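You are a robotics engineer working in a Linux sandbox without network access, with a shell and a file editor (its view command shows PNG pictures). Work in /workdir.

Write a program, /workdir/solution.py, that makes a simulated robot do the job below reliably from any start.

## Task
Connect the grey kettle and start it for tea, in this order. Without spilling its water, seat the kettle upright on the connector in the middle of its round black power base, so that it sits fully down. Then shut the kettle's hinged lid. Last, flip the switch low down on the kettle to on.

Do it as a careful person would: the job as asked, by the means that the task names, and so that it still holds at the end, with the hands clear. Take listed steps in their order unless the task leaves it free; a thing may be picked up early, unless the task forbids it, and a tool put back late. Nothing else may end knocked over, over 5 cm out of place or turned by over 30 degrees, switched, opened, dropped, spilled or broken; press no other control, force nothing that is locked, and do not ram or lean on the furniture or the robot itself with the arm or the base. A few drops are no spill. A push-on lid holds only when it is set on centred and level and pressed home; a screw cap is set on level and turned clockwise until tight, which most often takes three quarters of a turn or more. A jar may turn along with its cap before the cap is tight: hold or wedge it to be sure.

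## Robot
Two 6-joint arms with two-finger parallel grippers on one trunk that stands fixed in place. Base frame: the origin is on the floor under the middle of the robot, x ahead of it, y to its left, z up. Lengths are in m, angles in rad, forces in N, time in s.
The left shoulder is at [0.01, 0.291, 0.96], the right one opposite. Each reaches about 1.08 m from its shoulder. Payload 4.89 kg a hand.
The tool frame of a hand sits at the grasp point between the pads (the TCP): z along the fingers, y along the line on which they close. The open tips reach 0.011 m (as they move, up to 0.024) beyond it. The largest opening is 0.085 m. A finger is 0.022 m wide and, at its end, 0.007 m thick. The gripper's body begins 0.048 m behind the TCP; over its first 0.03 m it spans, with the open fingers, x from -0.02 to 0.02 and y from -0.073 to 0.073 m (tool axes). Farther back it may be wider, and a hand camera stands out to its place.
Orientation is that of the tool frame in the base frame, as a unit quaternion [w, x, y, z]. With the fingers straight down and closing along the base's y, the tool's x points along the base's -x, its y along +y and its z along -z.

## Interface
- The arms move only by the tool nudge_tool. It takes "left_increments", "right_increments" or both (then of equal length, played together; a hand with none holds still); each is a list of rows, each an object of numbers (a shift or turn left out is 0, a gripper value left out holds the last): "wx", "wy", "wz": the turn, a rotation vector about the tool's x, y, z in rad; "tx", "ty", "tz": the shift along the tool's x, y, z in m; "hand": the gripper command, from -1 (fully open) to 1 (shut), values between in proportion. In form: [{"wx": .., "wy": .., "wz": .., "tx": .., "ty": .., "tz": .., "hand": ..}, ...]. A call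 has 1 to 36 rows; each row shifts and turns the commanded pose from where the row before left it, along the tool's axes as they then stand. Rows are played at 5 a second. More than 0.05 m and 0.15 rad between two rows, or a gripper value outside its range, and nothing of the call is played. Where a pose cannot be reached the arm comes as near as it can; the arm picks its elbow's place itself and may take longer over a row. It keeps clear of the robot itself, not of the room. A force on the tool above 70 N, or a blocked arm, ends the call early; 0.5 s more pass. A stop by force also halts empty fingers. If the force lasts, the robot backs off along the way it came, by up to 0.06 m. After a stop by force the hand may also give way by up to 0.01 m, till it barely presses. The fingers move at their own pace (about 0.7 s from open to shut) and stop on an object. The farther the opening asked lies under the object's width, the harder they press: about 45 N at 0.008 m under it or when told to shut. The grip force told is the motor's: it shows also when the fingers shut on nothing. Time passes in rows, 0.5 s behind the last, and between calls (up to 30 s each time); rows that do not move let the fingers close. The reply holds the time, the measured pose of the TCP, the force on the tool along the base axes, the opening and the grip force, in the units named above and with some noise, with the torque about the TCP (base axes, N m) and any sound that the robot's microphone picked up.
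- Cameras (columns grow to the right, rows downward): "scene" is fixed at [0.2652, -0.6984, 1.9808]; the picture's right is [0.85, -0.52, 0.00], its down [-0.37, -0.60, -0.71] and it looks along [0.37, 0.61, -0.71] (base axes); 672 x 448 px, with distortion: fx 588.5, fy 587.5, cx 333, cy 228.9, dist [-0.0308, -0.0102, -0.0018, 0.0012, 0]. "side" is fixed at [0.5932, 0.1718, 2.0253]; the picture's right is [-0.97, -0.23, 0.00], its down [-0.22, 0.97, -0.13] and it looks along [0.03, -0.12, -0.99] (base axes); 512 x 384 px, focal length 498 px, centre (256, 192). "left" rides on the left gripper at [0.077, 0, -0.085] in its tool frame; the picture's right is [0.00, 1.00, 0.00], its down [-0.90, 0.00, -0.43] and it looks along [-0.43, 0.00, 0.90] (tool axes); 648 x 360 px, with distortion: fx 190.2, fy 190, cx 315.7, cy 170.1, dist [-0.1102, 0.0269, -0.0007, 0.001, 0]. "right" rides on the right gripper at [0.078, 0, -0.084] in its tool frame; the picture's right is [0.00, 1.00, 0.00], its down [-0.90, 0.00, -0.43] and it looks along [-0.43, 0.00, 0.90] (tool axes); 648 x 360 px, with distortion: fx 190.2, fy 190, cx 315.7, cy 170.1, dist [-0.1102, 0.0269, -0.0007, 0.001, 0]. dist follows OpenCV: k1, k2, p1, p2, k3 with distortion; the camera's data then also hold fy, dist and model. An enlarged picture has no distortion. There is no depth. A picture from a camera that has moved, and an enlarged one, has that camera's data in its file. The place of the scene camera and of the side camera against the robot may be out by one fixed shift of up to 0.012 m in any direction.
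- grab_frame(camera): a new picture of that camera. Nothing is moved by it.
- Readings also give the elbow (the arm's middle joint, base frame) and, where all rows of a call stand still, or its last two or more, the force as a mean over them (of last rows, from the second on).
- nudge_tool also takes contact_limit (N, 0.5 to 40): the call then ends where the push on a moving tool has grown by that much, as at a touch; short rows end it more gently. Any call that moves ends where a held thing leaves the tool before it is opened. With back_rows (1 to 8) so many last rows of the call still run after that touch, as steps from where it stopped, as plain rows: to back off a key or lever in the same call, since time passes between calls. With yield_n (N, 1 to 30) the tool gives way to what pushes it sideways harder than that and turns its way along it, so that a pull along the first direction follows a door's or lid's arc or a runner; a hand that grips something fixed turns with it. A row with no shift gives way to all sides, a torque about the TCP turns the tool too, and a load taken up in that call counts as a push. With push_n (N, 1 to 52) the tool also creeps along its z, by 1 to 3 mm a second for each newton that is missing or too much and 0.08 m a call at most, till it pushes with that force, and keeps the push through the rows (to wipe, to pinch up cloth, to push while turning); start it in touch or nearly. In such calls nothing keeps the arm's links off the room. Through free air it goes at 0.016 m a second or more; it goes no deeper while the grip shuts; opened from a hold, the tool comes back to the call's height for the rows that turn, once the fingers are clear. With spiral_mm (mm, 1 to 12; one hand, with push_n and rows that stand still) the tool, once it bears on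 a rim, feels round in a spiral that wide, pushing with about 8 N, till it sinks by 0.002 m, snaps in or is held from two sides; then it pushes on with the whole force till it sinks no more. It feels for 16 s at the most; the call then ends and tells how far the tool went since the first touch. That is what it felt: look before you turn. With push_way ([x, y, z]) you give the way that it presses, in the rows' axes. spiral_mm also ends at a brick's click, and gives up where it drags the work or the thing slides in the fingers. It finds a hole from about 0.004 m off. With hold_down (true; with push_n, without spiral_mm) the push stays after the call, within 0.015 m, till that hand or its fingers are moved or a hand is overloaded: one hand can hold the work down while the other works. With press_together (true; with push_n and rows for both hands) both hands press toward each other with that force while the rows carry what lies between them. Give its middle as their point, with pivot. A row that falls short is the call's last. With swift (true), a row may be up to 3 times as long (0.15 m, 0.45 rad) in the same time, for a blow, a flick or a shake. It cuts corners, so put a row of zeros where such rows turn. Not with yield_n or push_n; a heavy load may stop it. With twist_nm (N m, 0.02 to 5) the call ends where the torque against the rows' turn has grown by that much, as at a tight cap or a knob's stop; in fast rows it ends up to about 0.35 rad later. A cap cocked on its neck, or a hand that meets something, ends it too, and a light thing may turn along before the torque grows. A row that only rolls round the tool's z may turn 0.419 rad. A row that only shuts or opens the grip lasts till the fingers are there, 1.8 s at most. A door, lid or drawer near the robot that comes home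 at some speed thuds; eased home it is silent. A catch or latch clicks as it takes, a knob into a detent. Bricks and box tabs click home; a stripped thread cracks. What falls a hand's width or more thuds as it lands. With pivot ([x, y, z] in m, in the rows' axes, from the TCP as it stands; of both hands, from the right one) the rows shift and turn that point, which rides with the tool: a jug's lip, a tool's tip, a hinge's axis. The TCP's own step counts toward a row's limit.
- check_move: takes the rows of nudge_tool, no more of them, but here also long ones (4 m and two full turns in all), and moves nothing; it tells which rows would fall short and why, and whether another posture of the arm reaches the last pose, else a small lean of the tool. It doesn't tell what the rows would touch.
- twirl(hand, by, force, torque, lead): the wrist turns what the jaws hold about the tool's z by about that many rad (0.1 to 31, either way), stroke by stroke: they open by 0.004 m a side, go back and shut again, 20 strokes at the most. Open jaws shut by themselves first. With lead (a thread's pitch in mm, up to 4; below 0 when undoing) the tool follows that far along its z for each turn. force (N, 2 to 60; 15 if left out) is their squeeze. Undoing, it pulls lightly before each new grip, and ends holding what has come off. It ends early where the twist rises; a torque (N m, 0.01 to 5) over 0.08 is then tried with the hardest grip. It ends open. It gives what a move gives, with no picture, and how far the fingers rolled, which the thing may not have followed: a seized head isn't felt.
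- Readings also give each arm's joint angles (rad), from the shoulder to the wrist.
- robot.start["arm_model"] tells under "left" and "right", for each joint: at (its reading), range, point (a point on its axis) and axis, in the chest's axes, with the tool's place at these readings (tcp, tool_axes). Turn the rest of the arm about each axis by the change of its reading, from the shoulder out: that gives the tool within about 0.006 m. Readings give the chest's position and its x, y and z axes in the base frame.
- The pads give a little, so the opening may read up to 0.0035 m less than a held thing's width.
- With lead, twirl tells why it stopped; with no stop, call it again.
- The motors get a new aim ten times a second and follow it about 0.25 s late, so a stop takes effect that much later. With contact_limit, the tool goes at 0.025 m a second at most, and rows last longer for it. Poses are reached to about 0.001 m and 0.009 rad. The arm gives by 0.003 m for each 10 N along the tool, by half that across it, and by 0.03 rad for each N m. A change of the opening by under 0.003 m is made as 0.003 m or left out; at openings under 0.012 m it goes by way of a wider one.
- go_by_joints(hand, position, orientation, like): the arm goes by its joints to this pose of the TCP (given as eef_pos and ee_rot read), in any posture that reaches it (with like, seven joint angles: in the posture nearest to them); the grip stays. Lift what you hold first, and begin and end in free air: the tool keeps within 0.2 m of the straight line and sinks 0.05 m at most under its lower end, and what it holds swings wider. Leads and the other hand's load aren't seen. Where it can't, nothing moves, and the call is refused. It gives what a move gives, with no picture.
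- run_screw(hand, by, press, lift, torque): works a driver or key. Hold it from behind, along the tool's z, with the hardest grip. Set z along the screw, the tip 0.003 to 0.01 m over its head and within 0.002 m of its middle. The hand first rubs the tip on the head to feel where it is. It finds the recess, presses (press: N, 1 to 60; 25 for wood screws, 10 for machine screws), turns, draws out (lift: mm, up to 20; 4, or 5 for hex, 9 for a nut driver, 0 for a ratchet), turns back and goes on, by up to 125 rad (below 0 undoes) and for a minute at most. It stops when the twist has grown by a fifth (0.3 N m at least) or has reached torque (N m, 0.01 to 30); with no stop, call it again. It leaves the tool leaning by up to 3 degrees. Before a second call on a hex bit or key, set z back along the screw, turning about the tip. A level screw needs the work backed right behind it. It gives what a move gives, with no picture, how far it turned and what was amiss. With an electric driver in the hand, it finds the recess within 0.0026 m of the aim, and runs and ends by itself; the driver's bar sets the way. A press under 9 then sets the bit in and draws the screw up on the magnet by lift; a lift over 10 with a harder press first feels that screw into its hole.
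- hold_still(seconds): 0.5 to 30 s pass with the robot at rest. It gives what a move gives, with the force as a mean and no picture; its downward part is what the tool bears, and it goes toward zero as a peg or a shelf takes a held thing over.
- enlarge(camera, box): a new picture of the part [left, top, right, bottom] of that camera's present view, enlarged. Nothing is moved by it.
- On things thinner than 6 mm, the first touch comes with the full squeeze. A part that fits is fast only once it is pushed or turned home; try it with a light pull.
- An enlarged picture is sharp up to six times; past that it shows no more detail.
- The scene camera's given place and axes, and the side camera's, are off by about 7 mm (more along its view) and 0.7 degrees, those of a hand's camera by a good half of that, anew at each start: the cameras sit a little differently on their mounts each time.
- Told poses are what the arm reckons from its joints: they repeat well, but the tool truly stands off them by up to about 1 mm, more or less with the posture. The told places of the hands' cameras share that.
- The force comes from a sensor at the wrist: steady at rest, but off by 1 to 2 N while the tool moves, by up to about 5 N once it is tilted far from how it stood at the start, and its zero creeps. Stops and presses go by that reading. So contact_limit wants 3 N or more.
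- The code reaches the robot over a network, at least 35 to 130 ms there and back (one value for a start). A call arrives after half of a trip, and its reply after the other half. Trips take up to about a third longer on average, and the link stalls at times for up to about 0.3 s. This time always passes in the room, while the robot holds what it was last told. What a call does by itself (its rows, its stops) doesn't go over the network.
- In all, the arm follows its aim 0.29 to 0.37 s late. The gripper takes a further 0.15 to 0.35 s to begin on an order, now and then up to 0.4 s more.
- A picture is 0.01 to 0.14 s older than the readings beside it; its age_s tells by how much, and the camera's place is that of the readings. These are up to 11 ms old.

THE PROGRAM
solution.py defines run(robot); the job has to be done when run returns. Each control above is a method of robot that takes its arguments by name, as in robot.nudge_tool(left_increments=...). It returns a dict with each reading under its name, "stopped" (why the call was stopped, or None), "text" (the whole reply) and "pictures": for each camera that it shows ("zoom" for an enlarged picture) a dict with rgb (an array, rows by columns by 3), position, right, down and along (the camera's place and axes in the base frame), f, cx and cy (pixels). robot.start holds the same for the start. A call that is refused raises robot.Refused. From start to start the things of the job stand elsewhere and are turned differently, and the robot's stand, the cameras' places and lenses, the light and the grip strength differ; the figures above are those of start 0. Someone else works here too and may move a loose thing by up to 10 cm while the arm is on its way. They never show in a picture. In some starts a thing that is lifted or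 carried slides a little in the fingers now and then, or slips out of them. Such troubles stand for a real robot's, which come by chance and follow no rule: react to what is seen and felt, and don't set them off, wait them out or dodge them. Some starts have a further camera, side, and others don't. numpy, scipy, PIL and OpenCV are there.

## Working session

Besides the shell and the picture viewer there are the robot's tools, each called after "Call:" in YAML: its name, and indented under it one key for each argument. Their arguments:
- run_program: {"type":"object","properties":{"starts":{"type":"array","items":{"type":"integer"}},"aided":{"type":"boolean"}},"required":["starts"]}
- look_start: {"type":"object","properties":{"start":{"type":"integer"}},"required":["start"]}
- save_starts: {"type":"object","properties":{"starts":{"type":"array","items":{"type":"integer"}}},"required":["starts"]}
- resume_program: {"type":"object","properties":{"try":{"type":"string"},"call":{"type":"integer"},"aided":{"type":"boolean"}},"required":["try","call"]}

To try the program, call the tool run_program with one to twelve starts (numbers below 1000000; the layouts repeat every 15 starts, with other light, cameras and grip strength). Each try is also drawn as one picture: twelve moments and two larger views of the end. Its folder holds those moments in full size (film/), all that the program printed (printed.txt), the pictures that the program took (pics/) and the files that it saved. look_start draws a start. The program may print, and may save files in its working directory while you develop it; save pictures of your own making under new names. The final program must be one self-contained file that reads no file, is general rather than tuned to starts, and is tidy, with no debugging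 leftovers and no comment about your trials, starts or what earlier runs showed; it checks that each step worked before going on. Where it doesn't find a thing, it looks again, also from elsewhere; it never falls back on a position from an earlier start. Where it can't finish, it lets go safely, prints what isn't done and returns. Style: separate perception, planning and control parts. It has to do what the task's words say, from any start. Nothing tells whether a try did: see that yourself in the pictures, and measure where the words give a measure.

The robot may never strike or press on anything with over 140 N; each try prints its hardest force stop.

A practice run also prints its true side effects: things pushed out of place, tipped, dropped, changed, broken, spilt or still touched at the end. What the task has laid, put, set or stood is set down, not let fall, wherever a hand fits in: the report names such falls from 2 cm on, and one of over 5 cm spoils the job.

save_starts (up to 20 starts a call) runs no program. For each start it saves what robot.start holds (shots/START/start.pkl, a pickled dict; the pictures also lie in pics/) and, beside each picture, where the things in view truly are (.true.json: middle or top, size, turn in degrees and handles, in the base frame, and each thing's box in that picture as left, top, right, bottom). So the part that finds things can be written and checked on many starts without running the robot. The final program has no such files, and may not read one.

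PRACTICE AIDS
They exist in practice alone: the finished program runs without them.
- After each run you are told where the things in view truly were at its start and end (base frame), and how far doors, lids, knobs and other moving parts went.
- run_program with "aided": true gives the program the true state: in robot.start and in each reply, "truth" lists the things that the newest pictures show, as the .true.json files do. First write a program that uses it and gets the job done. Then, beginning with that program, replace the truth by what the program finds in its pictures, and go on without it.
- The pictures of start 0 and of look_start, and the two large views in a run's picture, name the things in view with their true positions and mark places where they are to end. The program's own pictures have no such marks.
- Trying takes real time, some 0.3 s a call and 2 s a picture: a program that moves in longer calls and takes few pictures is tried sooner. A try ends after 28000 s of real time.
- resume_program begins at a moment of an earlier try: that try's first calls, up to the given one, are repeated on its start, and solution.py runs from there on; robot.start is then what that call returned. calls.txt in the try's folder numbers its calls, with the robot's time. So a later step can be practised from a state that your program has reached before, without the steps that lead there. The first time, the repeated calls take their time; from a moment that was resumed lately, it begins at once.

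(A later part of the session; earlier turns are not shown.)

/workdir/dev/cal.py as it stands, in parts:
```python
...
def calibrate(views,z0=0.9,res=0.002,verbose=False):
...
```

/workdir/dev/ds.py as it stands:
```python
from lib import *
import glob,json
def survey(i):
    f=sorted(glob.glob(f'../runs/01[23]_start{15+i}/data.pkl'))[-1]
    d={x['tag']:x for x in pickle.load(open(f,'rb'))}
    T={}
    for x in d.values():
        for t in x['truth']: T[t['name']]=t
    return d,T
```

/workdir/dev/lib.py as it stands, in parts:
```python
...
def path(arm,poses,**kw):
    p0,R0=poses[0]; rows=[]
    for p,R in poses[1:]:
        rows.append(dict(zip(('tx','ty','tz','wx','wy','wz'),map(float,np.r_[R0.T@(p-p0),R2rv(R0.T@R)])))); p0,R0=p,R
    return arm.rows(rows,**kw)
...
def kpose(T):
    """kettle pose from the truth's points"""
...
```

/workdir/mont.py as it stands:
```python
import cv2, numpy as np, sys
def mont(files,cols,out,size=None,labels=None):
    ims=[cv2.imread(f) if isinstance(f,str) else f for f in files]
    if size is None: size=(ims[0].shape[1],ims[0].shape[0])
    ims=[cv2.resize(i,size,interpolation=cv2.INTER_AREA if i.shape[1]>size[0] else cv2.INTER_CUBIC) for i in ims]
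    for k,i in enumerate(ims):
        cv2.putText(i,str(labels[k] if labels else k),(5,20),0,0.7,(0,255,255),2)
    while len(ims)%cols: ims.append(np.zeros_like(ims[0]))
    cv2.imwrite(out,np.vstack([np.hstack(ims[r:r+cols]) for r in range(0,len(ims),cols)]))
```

View /workdir/view/a.png

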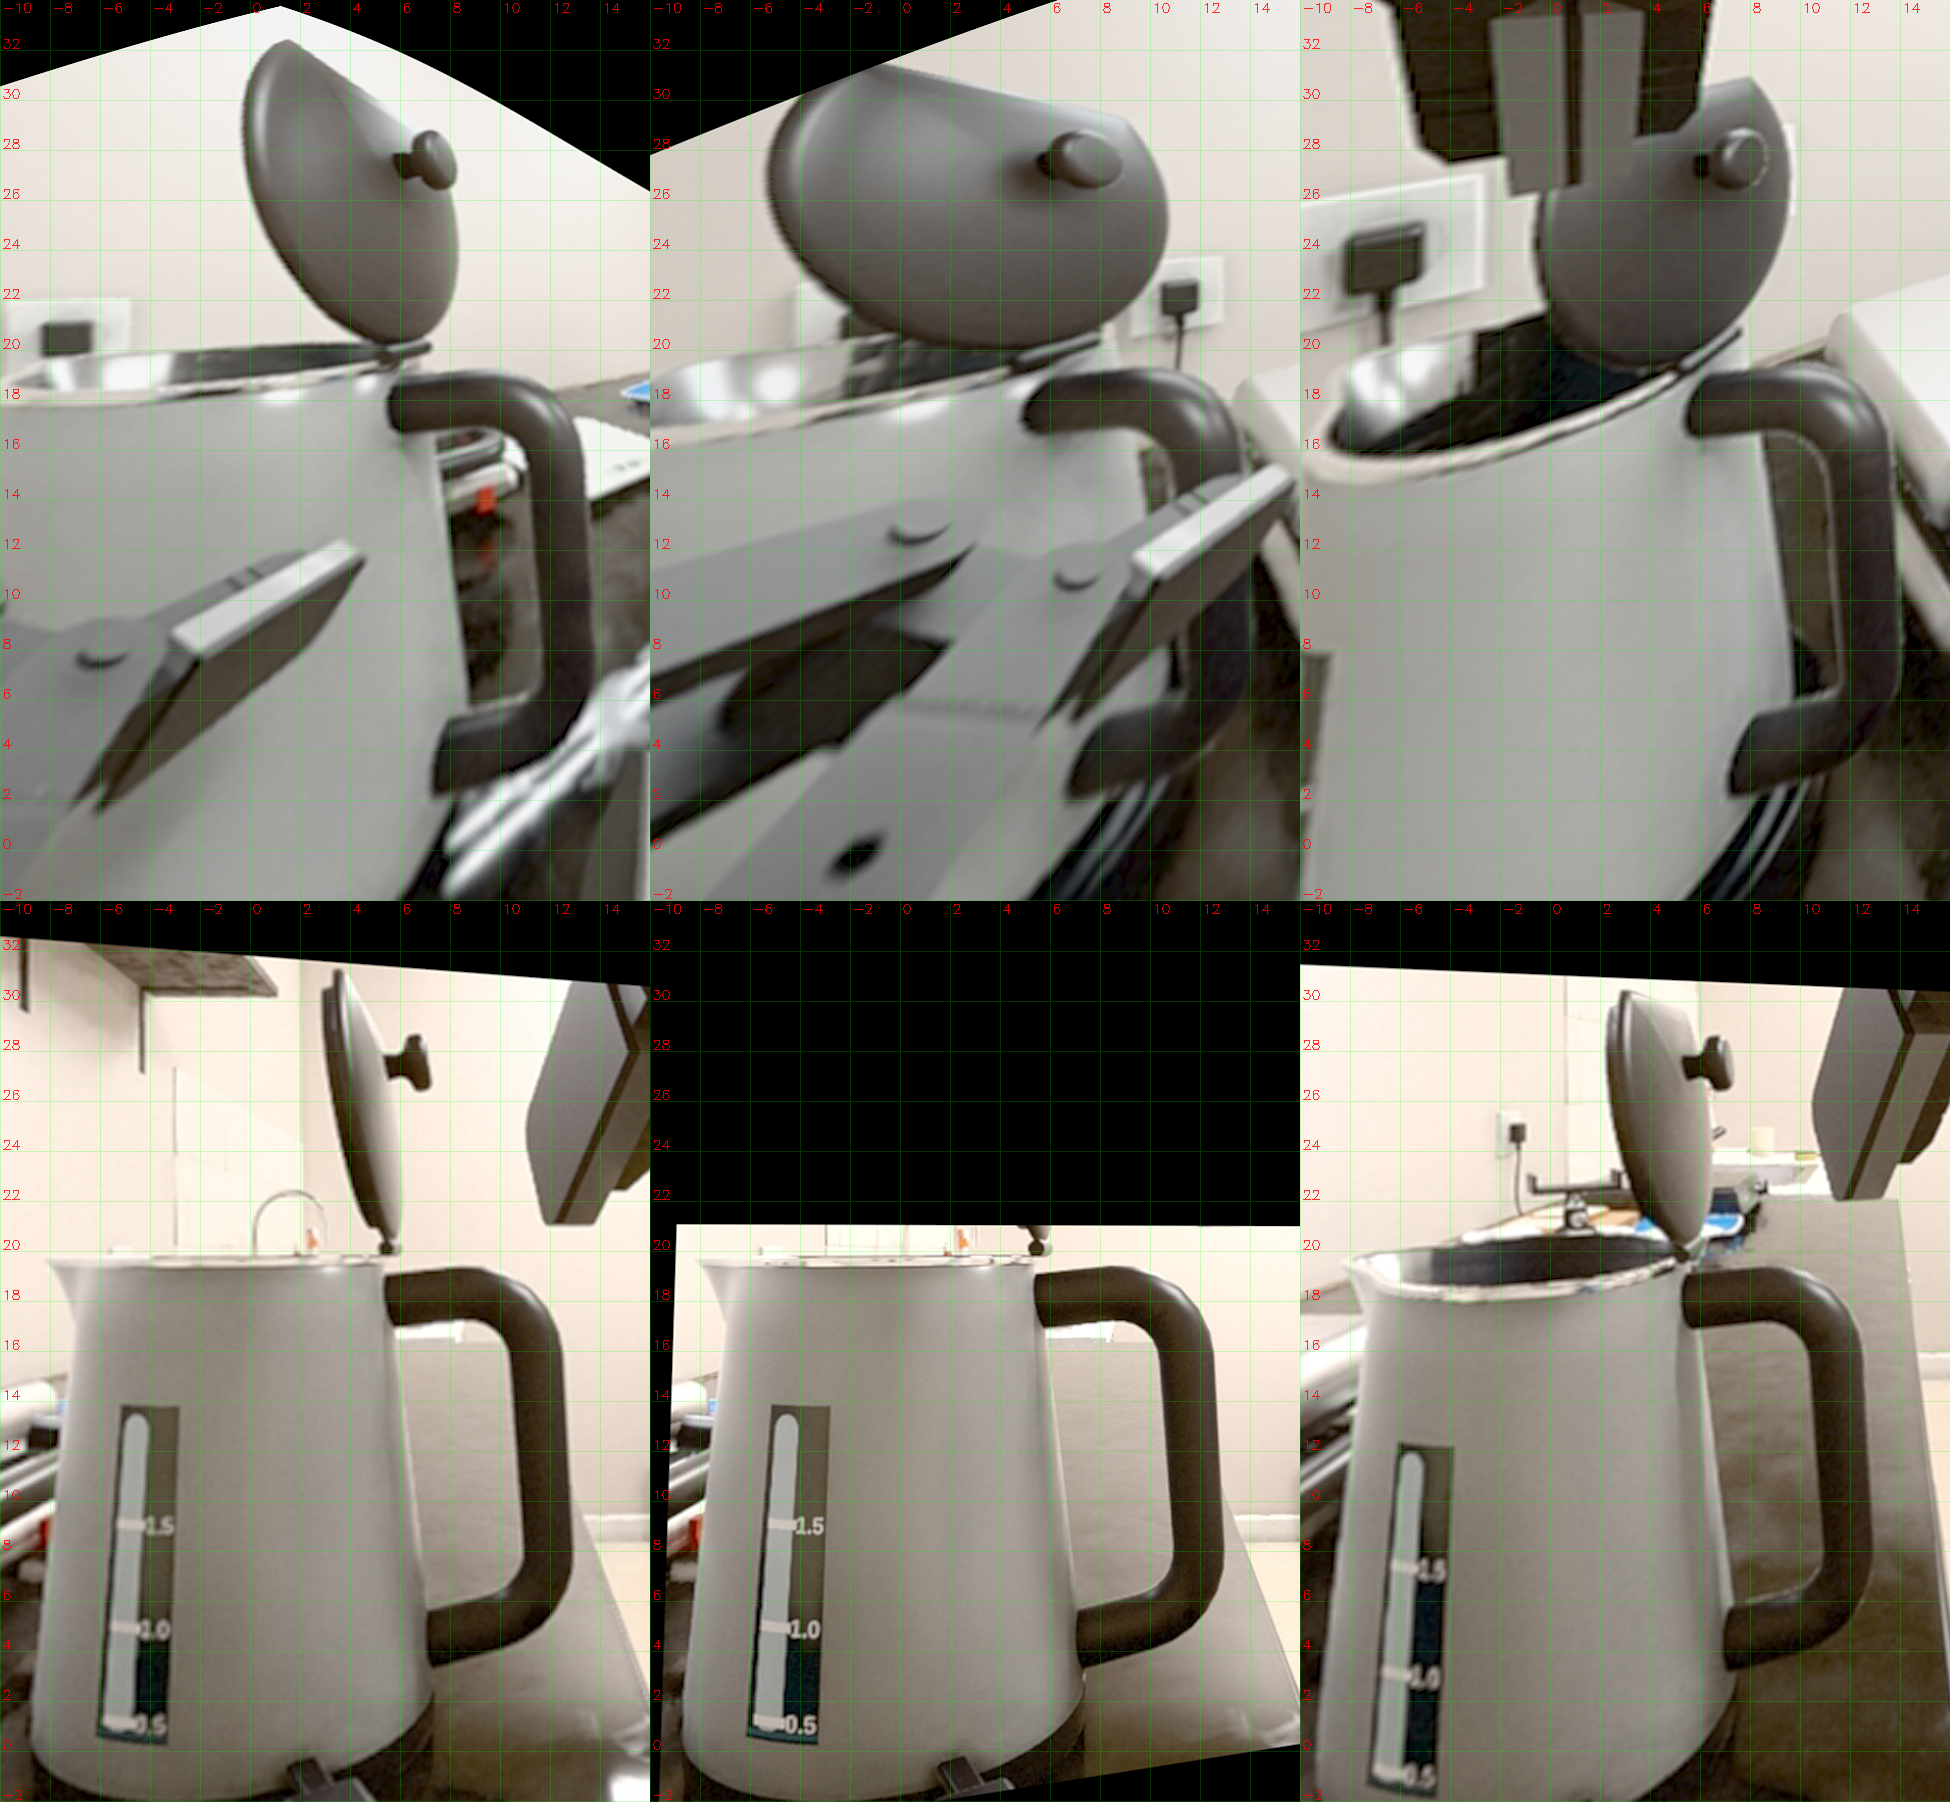

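```bash
cd /workdir/dev; cat > p_head.py <<'EOF'
import itertools

import cv2
import numpy as np
from scipy.ndimage import map_coordinates
from scipy.optimize import least_squares
from scipy.spatial.transform import Rotation

rad = np.radians
UP = np.array([0.0, 0.0, 1.0])
WORKTOP = 0.900
FULL_OPENING = 0.0852


def rotation(vector):
    return cv2.Rodrigues(np.asarray(vector, float))[0]


def rotation_vector(matrix):
    return Rotation.from_matrix(matrix).as_rotvec()


def yawed(angle):
    return rotation(angle * UP)


def unit(angle):
    return np.array([np.cos(angle), np.sin(angle), 0.0])


def wrap(angle):
    return (angle + np.pi) % (2 * np.pi) - np.pi
EOF
cat > p_see.py <<'EOF'
from p_head import *

GREY, BLACK, UNKNOWN, HIDDEN = 1, 0, 2, 3


class View:
    """An enlarged picture of a hand camera, with the tool's pose and opening at that time."""

    def __init__(self, picture, tool, opening):
        self.rgb = np.asarray(picture["rgb"], np.float32)
        self.grey = self.rgb.mean(axis=2)
        self.told_origin = np.array(picture["position"], float)
        self.told_axes = np.array([picture[k] for k in ("right", "down", "along")], float)
        self.f = picture["f"]
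        self.centre = np.array([picture["cx"], picture["cy"]])
        self.tool, self.opening = tool, opening
        self.soft = cv2.GaussianBlur(np.log(self.grey + 8), (0, 0), 1.5)
        self.sharp = cv2.GaussianBlur(np.sqrt(self.grey + 4), (0, 0), 0.8)
        self.correct(np.zeros(6))

    def correct(self, mount):
        """Apply the camera's mounting error: a shift and a turn in the tool's axes."""
        self.origin = self.told_origin + self.tool[1] @ mount[:3]
        self.axes = self.told_axes @ rotation(self.tool[1] @ mount[3:]).T
        return self

    def depth(self, points):
        return np.maximum((points - self.origin) @ self.axes[2], 0.01)

    def project(self, points):
        return self.centre + self.f * ((points - self.origin) @ self.axes[:2].T) / self.depth(points)[..., None]

    def on_level(self, pixels, height):
        rays = (pixels - self.centre) / self.f @ self.axes[:2] + self.axes[2]
        return self.origin + rays * ((height - self.origin[2]) / rays[..., 2])[..., None]

    @staticmethod
    def sample(image, pixels, outside=None, order=1):
        border = dict(mode="nearest") if outside is None else dict(cval=outside)
        return map_coordinates(image, [pixels[..., 1] - 0.5, pixels[..., 0] - 0.5], order=order, **border)

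    def finger_mask(self):
        mask = np.zeros(self.grey.shape, np.uint8)
        half = self.opening / 2
        boxes = [((-0.03, 0.021), (-0.2, 0.2), (-0.07, -0.020))]
        boxes += [((-0.013, 0.013), (s * (half - 0.002), s * (half + 0.012)), (-0.03, 0.026 - 0.14 * self.opening))
                  for s in (-1, 1)]
        for box in boxes:
            corners = self.tool[0] + np.array(list(itertools.product(*box))) @ self.tool[1].T
            cv2.fillConvexPoly(mask, cv2.convexHull(self.project(corners).astype(np.int32)), 1)
        return mask > 0


def ring(radius, height, count=48):
    angles = np.linspace(0, 2 * np.pi, count, endpoint=False)
    return np.c_[radius * np.cos(angles), radius * np.sin(angles), np.full(count, height)]


def handle_pieces(line, half_depth, half_width):
    """Convex lengths of a tube with an oval section along a line in the x-z plane."""
    line = np.insert(np.array(line), 1, 0.0, axis=1)
    along = np.gradient(line, axis=0)
    across = np.cross(along / np.linalg.norm(along, axis=1)[:, None], [0, 1, 0])
    oval = ring(1.0, 0.0, 16)
    sections = [p + half_depth * oval[:, :1] * n + half_width * oval[:, 1:2] * [0, 1, 0] for p, n in zip(line, across)]
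    return [np.vstack(pair) for pair in zip(sections, sections[1:])]


S = dict(r0=0.078, z0=0.028, r1=0.060, z1=0.195, rb=0.0765, zb=0.021, rf=0.074, rm=0.057, sp=0.075, spa=25., spz=0.15,
         hd=0.0098, hw=0.012, hx=0., hz=0., lr=0.060, lc=0.113, lu=0.0615, lw=0.0, ld=0.009, ls=0.054, lsw=-0.005, kw=0.024, ku=0.0765, kr=0.011,
         g0=-130., g1=-110., gz0=0.045, gz1=0.150, sw0=0.1, sw1=0.125, sww=0.012, swz=0.027)


def kettle_parts(S=S):
    cone = lambda z: S['r0'] + (S['r1'] - S['r0']) * (z - S['z0']) / (S['z1'] - S['z0'])
    wall = lambda angle, z, out=0.0: (cone(z) + out) * unit(rad(angle)) + z * UP
    tip = lambda r: np.array([[-r, -0.004, S['z1']], [-r, 0.004, S['z1']]])
    body = [(BLACK, np.vstack([ring(S['rf'], 0.001), ring(S['rf'], S['zb'])])),
            (GREY, np.vstack([ring(S['rb'], S['zb']), ring(S['r0'], S['z0']), ring(S['r1'], S['z1'])])),
            (GREY, np.vstack([tip(S['sp']), wall(180 - S['spa'], S['z1']), wall(180 + S['spa'], S['z1']), wall(180, S['spz'])])),
            (BLACK, ring(S['rm'], S['z1'])),
            (BLACK, np.vstack([tip(S['sp'] - 0.003), wall(180 - S['spa'], S['z1'], -0.003), wall(180 + S['spa'], S['z1'], -0.003)]))]
    line = np.array([(0.0615, 0.181), (0.090, 0.183), (0.105, 0.180), (0.116, 0.171), (0.1215, 0.157), (0.1265, 0.083),
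            (0.124, 0.068), (0.115, 0.056), (0.103, 0.050), (0.076, 0.046)])
    line[1:-1, 0] += S['hx']; line[:, 1] += S['hz']
    fittings = handle_pieces(line, S['hd'], S['hw'])
    fittings.append(np.array([wall(a, z) for a in (S['g0'], S['g1']) for z in (S['gz0'], S['gz1'])]))
    fittings.append(np.array(list(itertools.product((S['sw0'], S['sw1']), (-S['sww'], S['sww']), (S['swz'] - 0.006, S['swz'])))) @ yawed(rad(-60)).T)
    disc = np.vstack([ring(S['lr'], S['lw']), ring(0.6 * S['lr'], S['lw'] + 0.7 * S['ld']), ring(0.01, S['lw'] + S['ld'], 8), ring(S['ls'], S['lsw'])]) - [S['lu'], 0, 0]
    disc[:, 0] = np.maximum(disc[:, 0], -S['lc'])
    knob = np.vstack([ring(S['kr'], S['kw'] - 0.006, 16), ring(0.8 * S['kr'], S['kw'], 16)]) - [S['ku'], 0, 0]
    return body, fittings, [disc, knob]


HINGE = np.array([0.0615, 0.0, 0.199])
LID_OPEN = rad(82)
X, Y, Z, YAW, TILT_X, TILT_Y, LID = range(7)


def kettle_pose(state):
    return state[:3], rotation([state[TILT_X], state[TILT_Y], 0]) @ yawed(state[YAW])


class KettleModel:
    def __init__(self, parts=None, bare=False):
        self.body, self.fittings, self.lid = parts or kettle_parts()
        if bare:
            self.body, self.fittings, self.lid = [self.body[i] for i in (0, 1, 3)], [], []
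        self.tones = [tone for tone, _ in self.body] + [BLACK] * (len(self.fittings) + len(self.lid))
        self.ground = UNKNOWN

    def pieces(self, state):
        foot, axes = kettle_pose(state)
        swing = rotation([0, state[LID], 0])
        local = [p for _, p in self.body] + self.fittings + [HINGE + p @ swing.T for p in self.lid]
        return [foot + p @ axes.T for p in local]

    def order(self, pieces, view):
        """Indices of the pieces from back to front."""
        distance = [np.linalg.norm((p.mean(axis=0) - view.origin)[:2]) for p in pieces]
        first, last = len(self.body), len(self.body) + len(self.fittings)
        behind = [i for i in range(first, last) if distance[i] > distance[1]]
        return behind + [i for i in range(len(pieces)) if i not in behind]


class BaseModel:
    tones, ground = [GREY], BLACK

    def pieces(self, state):
        return [state[:3] + ring(0.0895, 0.023, 96)]

    def order(self, pieces, view):
        return [0]


class Outline:
    """The edges that a model shows in a view, as points tied to the model's vertices."""

    def __init__(self, model, state, view, spacing):
        pieces = model.pieces(state)
        starts = np.cumsum([0] + [len(p) for p in pieces])
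        vertices = np.vstack(pieces)
        pixels = view.project(vertices)
        step = spacing * view.f / view.depth(vertices).mean()
        owner = np.full(view.grey.shape, len(pieces), np.uint8)
        found = []
        for i in model.order(pieces, view):
            a = starts[i] + cv2.convexHull(pixels[starts[i]:starts[i + 1]].astype(np.float32), returnPoints=False)[:, 0]
            b = np.roll(a, -1)
            cv2.fillConvexPoly(owner, np.round((pixels[a] - 0.5) * 16).astype(np.int32), i, shift=4)
            run = np.r_[0, np.cumsum(np.linalg.norm(pixels[b] - pixels[a], axis=1))]
            place = np.interp(np.arange(step / 2, run[-1], step), run, np.arange(len(run)))
            k = place.astype(int)
            found.append(np.c_[a[k], b[k], place - k, np.full(len(k), i)])
        owner[view.finger_mask()] = len(pieces) + 1
        found = np.vstack(found)
        (a, b, piece), share = found[:, [0, 1, 3]].T.astype(int), found[:, 2:3]
        along = pixels[b] - pixels[a]
        normals = along[:, ::-1] * [1, -1] / np.linalg.norm(along, axis=1)[:, None]
        at = pixels[a] + share * along
        inner, outer = (view.sample(owner, at + s * normals, len(pieces) + 1, 0) for s in (-1.5, 1.5))
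        tones = np.array(model.tones + [model.ground, HIDDEN])
        keep = (inner == piece) & (tones[outer] != tones[piece]) & (tones[outer] != HIDDEN)
        self.sign = np.where(tones[outer] == UNKNOWN, 0, tones[piece] - tones[outer])[keep]
        self.a, self.b, self.share, self.normals, self.piece = a[keep], b[keep], share[keep], normals[keep], piece[keep]
        self.view = view
        self.points = self.placed(vertices)
        self.scale = view.f / view.depth(self.points)

    def placed(self, vertices):
        return vertices[self.a] * (1 - self.share) + vertices[self.b] * self.share

    def signed(self, drop, sign):
        return np.where(sign == 0, np.abs(drop), sign * drop)

    def contrast(self, shifts, reach):
        """For each shift of the model, the summed evidence for its edges, at most 1 for a point."""
        pixels = self.view.project(self.points + shifts[:, None])
        across = self.normals * np.maximum(reach * self.scale, 1.5)[:, None]
        inner, outer = (self.view.sample(self.view.soft, pixels + s * across) for s in (-1, 1))
        return (self.signed(np.tanh((inner - outer) / 0.35), self.sign) - 0.25 * (self.sign == 0)).sum(axis=1)

    def seek(self, reach):
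        """For each point, the best edge within reach across the outline: its pixel and its weight."""
        count = int(np.ceil(2 * max(2.0, reach * np.median(self.scale))))
        steps = np.arange(-count - 2, count + 3) / 2
        pixels = self.view.project(self.points)
        profile = self.view.sample(self.view.sharp, pixels[:, None] + steps[:, None] * self.normals[:, None])
        drop = self.signed(profile[:, :-2] - profile[:, 2:], self.sign[:, None])
        left, middle, right = drop[:, :-2], drop[:, 1:-1], drop[:, 2:]
        peaks = np.where((middle > left) & (middle >= right), middle, 0)
        pick = np.arange(len(pixels)), np.argmax(peaks * np.exp(-(2 * steps[2:-2] / count) ** 2), axis=1)
        bend = np.minimum(left[pick] - 2 * middle[pick] + right[pick], -1e-6)
        offset = steps[2:-2][pick[1]] + np.clip(0.25 * (left[pick] - right[pick]) / bend, -0.5, 0.5)
        return pixels + offset[:, None] * self.normals, np.clip((peaks[pick] - 0.08) / 0.3, 0, 1)


def fit(model, state, free, views, reaches=(0.010, 0.006, 0.004, 0.0025)):
    """Move the free parts of the state till the model's outline lies on the pictures' edges.

    Returns the state and the share of the outline that an edge bears out."""
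    state, free = np.array(state, float), list(free)
    for reach in reaches:
        outlines = [o for o in (Outline(model, state, view, 0.003) for view in views) if len(o.points) > 10]
        if not outlines:
            return state, 0.0
        edges = [o.seek(reach) for o in outlines]
        weight = np.concatenate([w for _, w in edges])

        def misses(values):
            state[free] = values
            vertices = np.vstack(model.pieces(state))
            return np.concatenate([((o.view.project(o.placed(vertices)) - at) * o.normals).sum(axis=1) / o.scale
                                   for o, (at, _) in zip(outlines, edges)])

        start = state[free]
        best = least_squares(lambda v: np.r_[weight * misses(v), 0.003 * (v - start)] / 0.001, start, loss="cauchy",
                             f_scale=250 * reach, x_scale=0.01, max_nfev=8).x
        left = misses(best)
    return state, float(np.mean((np.abs(left) < 0.0015) & (weight > 0.1)))


def grid(half, step):
    line = np.arange(-half, half + 1e-6, step)
    return np.array([(x, y, 0.0) for x in line for y in line])


def best_shift(model, state, views, half, step):
    """The state shifted within a square to where the views bear it out best, and its score."""
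    shifts = grid(half, step)
    outlines = [Outline(model, state, view, 0.008) for view in views]
    score = sum(o.contrast(shifts, 0.6 * step) for o in outlines) / (sum(len(o.points) for o in outlines) + 20)
    state = np.array(state, float)
    state[:3] += shifts[score.argmax()]
    return score.max(), state


def scan(model, views, area, count):
    """The likeliest places of an upright model on the worktop within the area."""
    tile = 0.08
    found = [best_shift(model, np.array([x, y, WORKTOP, 0, 0, 0, LID_OPEN]), views, tile / 2, tile / 10)
             for x in np.arange(*area[0], tile) for y in np.arange(*area[1], tile)]
    return [state for _, state in sorted(found, key=lambda f: -f[0])[:count]]


def search_kettle(views, area):
    model, guesses = KettleModel(), []
    for state in scan(KettleModel(bare=True), views, area, 3):
        for state[YAW] in np.arange(-np.pi, np.pi, rad(12)):
            guesses.append(best_shift(model, state, views, 0.012, 0.006))
    guesses.sort(key=lambda g: -g[0])
    return max((fit(model, state, (X, Y, YAW), views) for _, state in guesses[:3]), key=lambda f: f[1])


def search_base(views, area):
    model = BaseModel()
    return max((fit(model, state, (X, Y), views) for state in scan(model, views, area, 3)), key=lambda f: f[1])
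EOF
cat > t1.py <<'EOF'
from ds import survey,kpose,truth,pickle
from p_see import *
import time,sys
sys.path.append('..')
from mont import mont
C=pickle.load(open('calib.pkl','rb'))
def tstate(T):
    K=kpose({k.split()[-1]:v for k,v in T.items() if k.startswith('kettle')}); w=rotation_vector(K[1]@yawed(-np.arctan2(K[1][1,0],K[1][0,0])))
    return np.r_[K[0],np.arctan2(K[1][1,0],K[1][0,0]),w[:2],rad(T.get('kettle lid',T.get('lid',{})).get('now',82))]
def draw(v,model,state,crop=True):
    im=(255*(v.rgb[:,:,::-1]/255.)**0.7).astype(np.uint8); im[v.finger_mask()]//=2; im=cv2.resize(im,None,fx=3,fy=3,interpolation=cv2.INTER_CUBIC); o=Outline(model,state,v,0.004)
    P=v.project(o.points)*3
    for p,s in zip(P,o.sign): cv2.circle(im,(int(p[0]),int(p[1])),1,{0:(0,255,255),1:(0,255,0),-1:(0,0,255)}[s],-1)
    if crop and len(P):
        c=(P.min(0)+P.max(0))/2; h=int((P.max(0)-P.min(0)).max()/2+20); im=cv2.getRectSubPix(im,(2*h,2*h),(float(np.clip(c[0],0,1900)),float(np.clip(c[1],0,1070))))
    return im
if __name__=='__main__':
    ims=[]
    for i in range(15):
        D,T=survey(i); V={k:View(x['pic'],x['pose'],0.085).correct(C[i][:6]) for k,x in D.items() if len(k)>1}; ts=tstate(T); t=time.time(); o=''
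        for tags in(['Az'],['Az','Bz','Cz']):
            s,q=search_kettle([V[k] for k in tags],((0.36,0.8),(-0.3,0.45))); e=s-ts; o+=f" | {e[0]*1e3:5.1f} {e[1]*1e3:5.1f} {np.degrees(wrap(e[3])):5.1f} q{q:.2f}"
        if i in(0,1,7,13): ims+=[draw(V[k],KettleModel(),s) for k in tags]
        b,q=search_base([V['Dz'],V['Ez']],((0.6,1.2),(0,0.5))); e=b[:2]-T['kettle base']['centre'][:2]
        print(i,o,f"| base {e[0]*1e3:5.1f} {e[1]*1e3:5.1f} q{q:.2f}",round(time.time()-t,1))
    mont(ims,4,'../view/a.png',(480,480))
EOF
python t1.py
```

```text
0  |  -6.4   1.8  -0.4 q0.47 |  -1.1  -0.4  -0.4 q0.47 | base  -3.4   1.0 q0.62 1.9
1  |  -3.1  -0.6   1.4 q0.74 |  -2.6  -1.6   1.4 q0.61 | base  -2.6  -0.6 q0.74 1.8
2  |  -3.9   0.0  29.2 q0.61 |  -1.5   0.5   0.3 q0.52 | base  -1.7   1.0 q0.78 1.8
3  |  -3.5   1.6  45.7 q0.62 |  -1.3   1.9   0.2 q0.59 | base  -1.9   2.5 q0.89 1.8
4  |  -2.8  -0.7   0.8 q0.69 |  -1.0  -0.2   0.4 q0.53 | base  -2.2  -0.0 q0.76 1.8
5  |  -5.4  -1.0  -1.8 q0.69 |  -2.9  -1.9  -0.7 q0.64 | base  -4.0  -1.4 q0.65 1.8
6  |  -4.0   0.4  26.9 q0.63 |  -2.1  -0.6   0.9 q0.53 | base  -2.5  -0.4 q0.70 1.8
7  |  -3.1   0.8  99.6 q0.60 |  -0.9  -0.2   0.1 q0.58 | base  -3.0  -0.4 q0.66 1.9
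8  |  -7.3   2.0  -0.8 q0.52 |  -3.3  -0.9  -1.0 q0.45 | base  -5.0  -0.3 q0.50 1.9
9  |  -1.3  -2.1  -0.8 q0.64 |   1.7  -1.6   0.5 q0.50 | base   1.7  -1.5 q0.84 1.8
10  |  -0.6   1.1   2.1 q0.53 |   0.0   0.2   0.0 q0.54 | base  -1.3  -0.5 q0.74 1.8
11  |  -0.3  -1.1   0.2 q0.66 |  -1.0  -1.6  -0.3 q0.57 | base  -2.1  -0.7 q0.79 1.8
12  |  -6.3  -0.9  29.7 q0.51 |  -1.7  -0.3   0.4 q0.44 | base  -4.2  -0.8 q0.57 1.7
13  |  -3.1   2.4   1.6 q0.59 |  -0.4   0.9   0.4 q0.56 | base  -1.3   0.5 q0.67 1.8
14  |  -1.9  -0.0  -0.3 q0.50 |  -0.7  -0.0  -0.1 q0.51 | base  -2.5   0.7 q0.55 1.7
```

View /workdir/view/a.png

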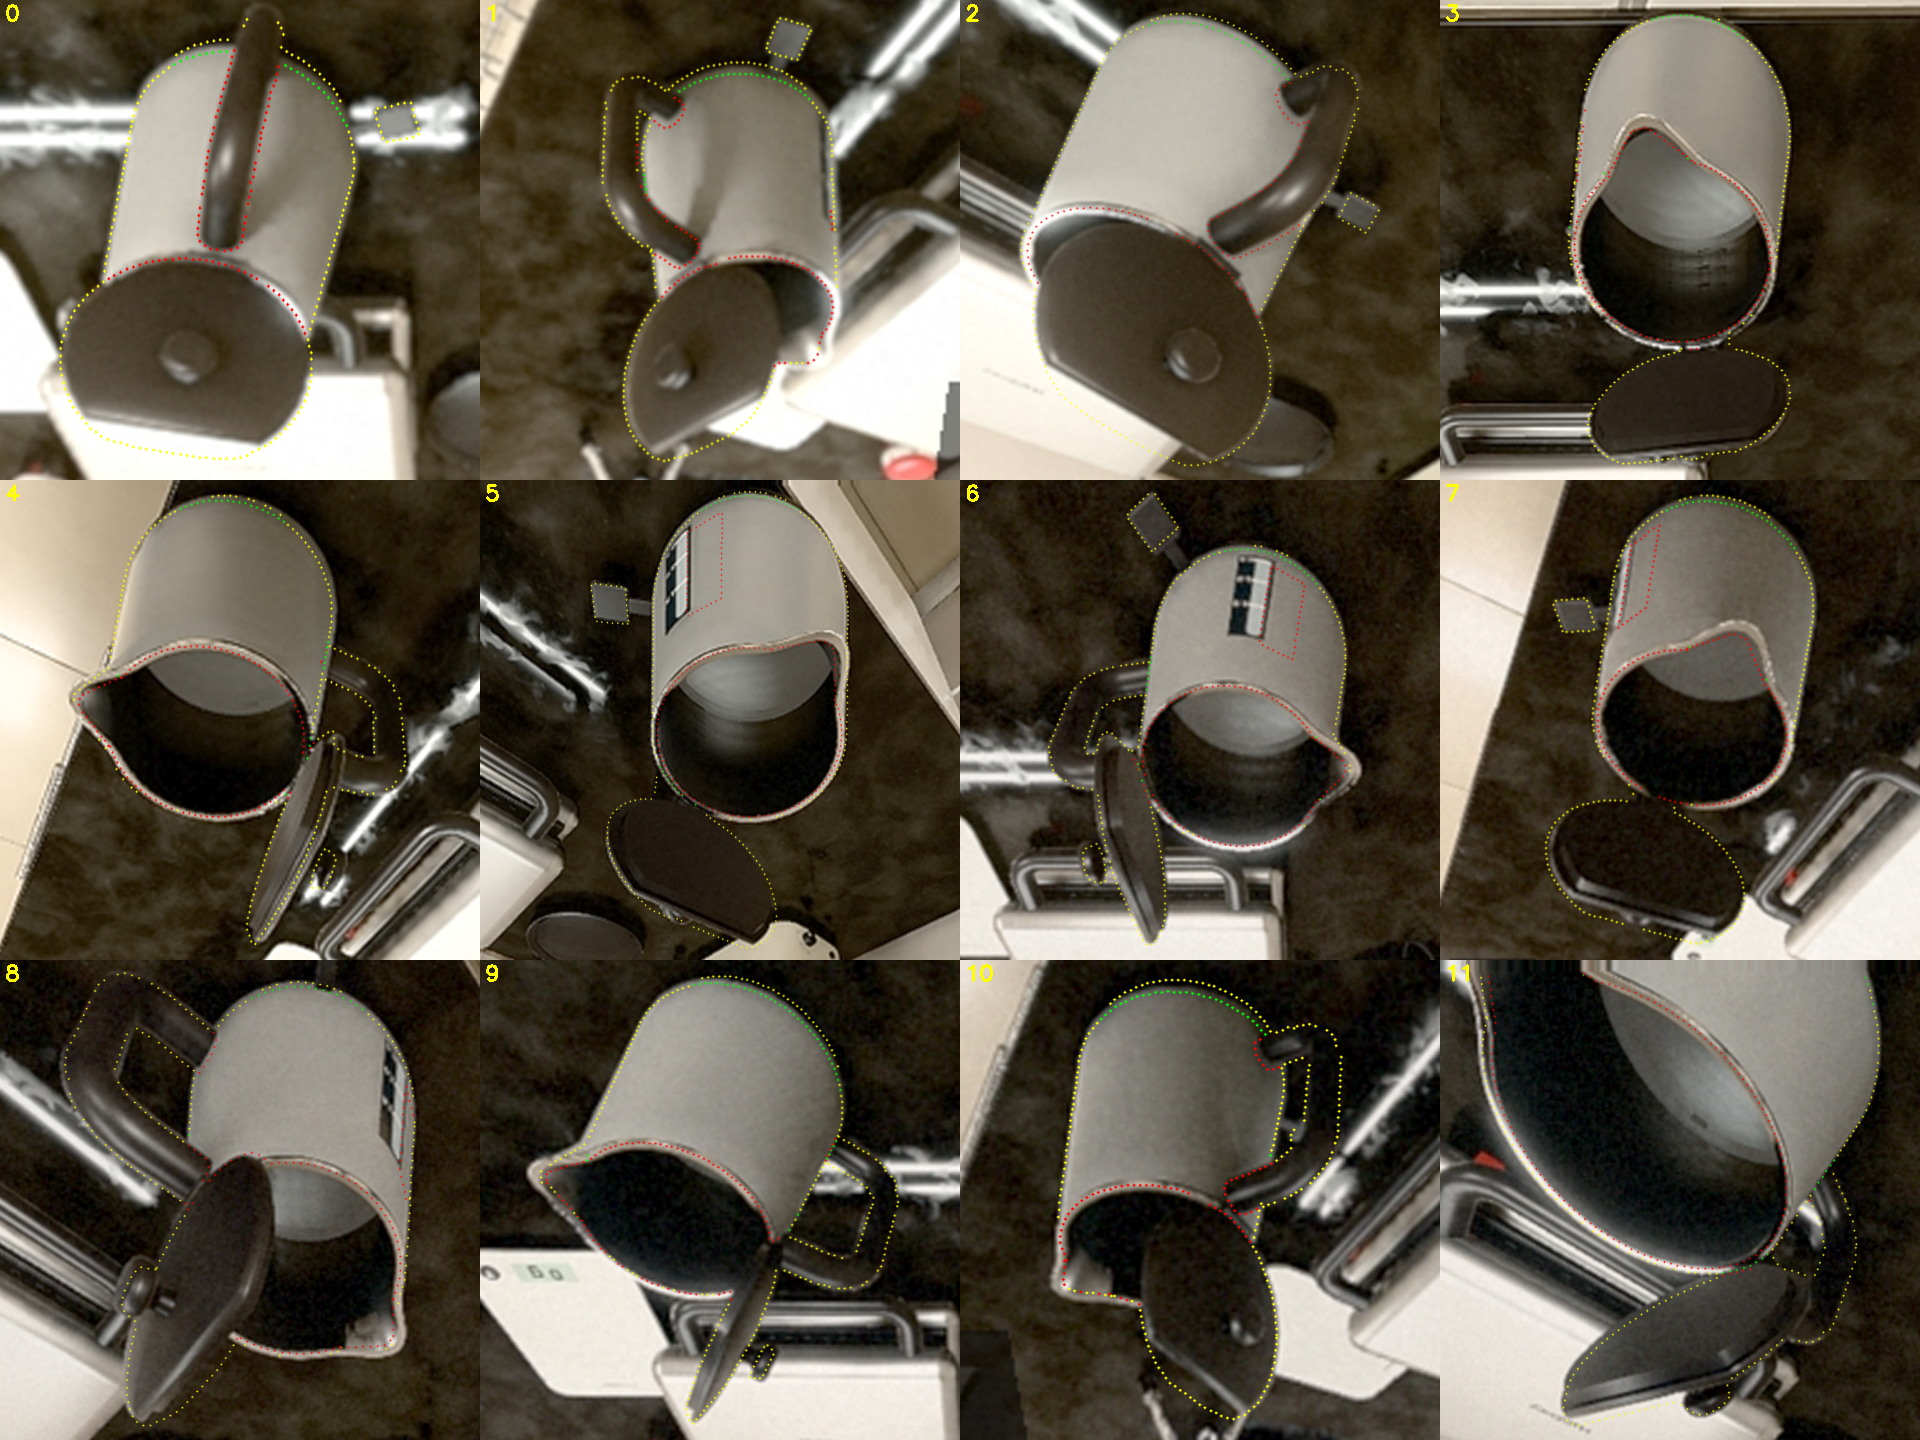

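```bash
cd /workdir/dev; python - <<'EOF'
import re
s=open('p_see.py').read()
s=s.replace("keep = (inner == piece) & (tones[outer] != tones[piece]) & (tones[outer] != HIDDEN)","keep = (inner == piece) & (tones[outer] != tones[piece]) & (tones[outer] != HIDDEN) & (piece >= model.first_edged)")
s=s.replace("        self.ground = UNKNOWN\n","        self.ground, self.first_edged = UNKNOWN, 1\n").replace("tones, ground = [GREY], BLACK","tones, ground, first_edged = [GREY], BLACK, 0")
s=s.replace("lc=0.113","lc=0.104").replace("g0=-130., g1=-110.","g0=-110., g1=-90.").replace("sp=0.075","sp=0.081")
open('p_see.py','w').write(s)
EOF
cat > shape.py <<'EOF'
from t1 import *
import cal
sets=[]
for i in range(15):
    D,T=survey(i); sets.append([[View(D[k]['pic'],D[k]['pose'],0.085).correct(C[i][:6]) for k in('Az','Bz','Cz')],tstate(T)])
d={x['tag']:x for x in pickle.load(open('../runs/014_start41/data.pkl','rb'))}
c=cal.calibrate([d[k] for k in('D','A','prepinch','turned','seated','prehook')])[0][:6]
def und(x,w):
    p=dict(x['pic'])
    if 'dist' in p:
        K=np.array([[p['f'],0,p['cx']-.5],[0,p['fy'],p['cy']-.5],[0,0,1]]); K2=K.copy(); K2[1,1]=K2[0,0]; p['rgb']=cv2.undistort(p['rgb'],K,p['dist'],None,K2)
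    return View(p,x['pose'],w).correct(c)
sets.append([[und(d['turned'],0.055),und(d['prehook'],0.07)],tstate(d['prehook']['truth'])])
sets.append([[und(d['seated'],0.0),und(d['out'],0.062)],tstate(d['seated']['truth'])])
sets.append([[und(d['shut'],0.0),und(d['on'],0.0),und(d['sw0'],0)],tstate(d['shut']['truth'])])
S=dict(S); keys=[k for k in S if k not in('rf','z0','spz')]; sc=np.array([500. if k in('spa','g0','g1') else 1 for k in keys])
for it,reach in enumerate([0.006,0.004,0.003,0.0025,0.002,0.002]):
    M=KettleModel(kettle_parts(S)); O=[]; qs=[]
    for e in sets:
        e[1],q=fit(M,e[1],(X,Y,YAW),e[0],(reach,)); qs.append(q)
        for v in e[0]:
            o=Outline(M,e[1],v,0.003); O.append((o,e[1].copy())+o.seek(reach))
    x0=np.array([S[k] for k in keys])/sc
    def f(x):
        M=KettleModel(kettle_parts({**S,**dict(zip(keys,x*sc))}))
        return np.concatenate([w*((o.view.project(o.placed(np.vstack(M.pieces(s))))-at)*o.normals).sum(1)/o.scale for o,s,at,w in O]+[2*(x-x0)])/0.001
    r=least_squares(f,x0,loss='cauchy',f_scale=250*reach,x_scale=0.001,max_nfev=6); S.update(zip(keys,map(float,r.x*sc)))
    print(np.round(np.mean(qs),3),np.round(qs[-3:],2))
print({k:round(v,4) for k,v in S.items()}); pickle.dump(S,open('S.pkl','wb'))
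M=KettleModel(kettle_parts(S)); ims=[]
for i in(1,7,15,16,17): ims+=[draw(v,M,sets[i][1]) for v in sets[i][0]]
mont(ims[:12],4,'../view/a.png',(480,480))
EOF
python shape.py
```

```text
0.513 [0.59 0.58 0.51]
0.676 [0.73 0.72 0.59]
0.78 [0.76 0.74 0.69]
0.793 [0.8  0.75 0.71]
0.795 [0.8  0.76 0.72]
0.797 [0.8  0.76 0.72]
{'r0': 0.0789, 'z0': 0.028, 'r1': 0.0607, 'z1': 0.1947, 'rb': 0.079, 'zb': 0.0159, 'rf': 0.074, 'rm': 0.0551, 'sp': 0.0812, 'spa': 24.9796, 'spz': 0.15, 'hd': 0.0112, 'hw': 0.0112, 'hx': 0.0016, 'hz': -0.0031, 'lr': 0.0586, 'lc': 0.1, 'lu': 0.0601, 'lw': 0.0003, 'ld': 0.0101, 'ls': 0.0531, 'lsw': -0.0066, 'kw': 0.0262, 'ku': 0.0741, 'kr': 0.013, 'g0': -112.2544, 'g1': -92.2896, 'gz0': 0.0438, 'gz1': 0.1437, 'sw0': 0.0979, 'sw1': 0.1254, 'sww': 0.012, 'swz': 0.0262}
```

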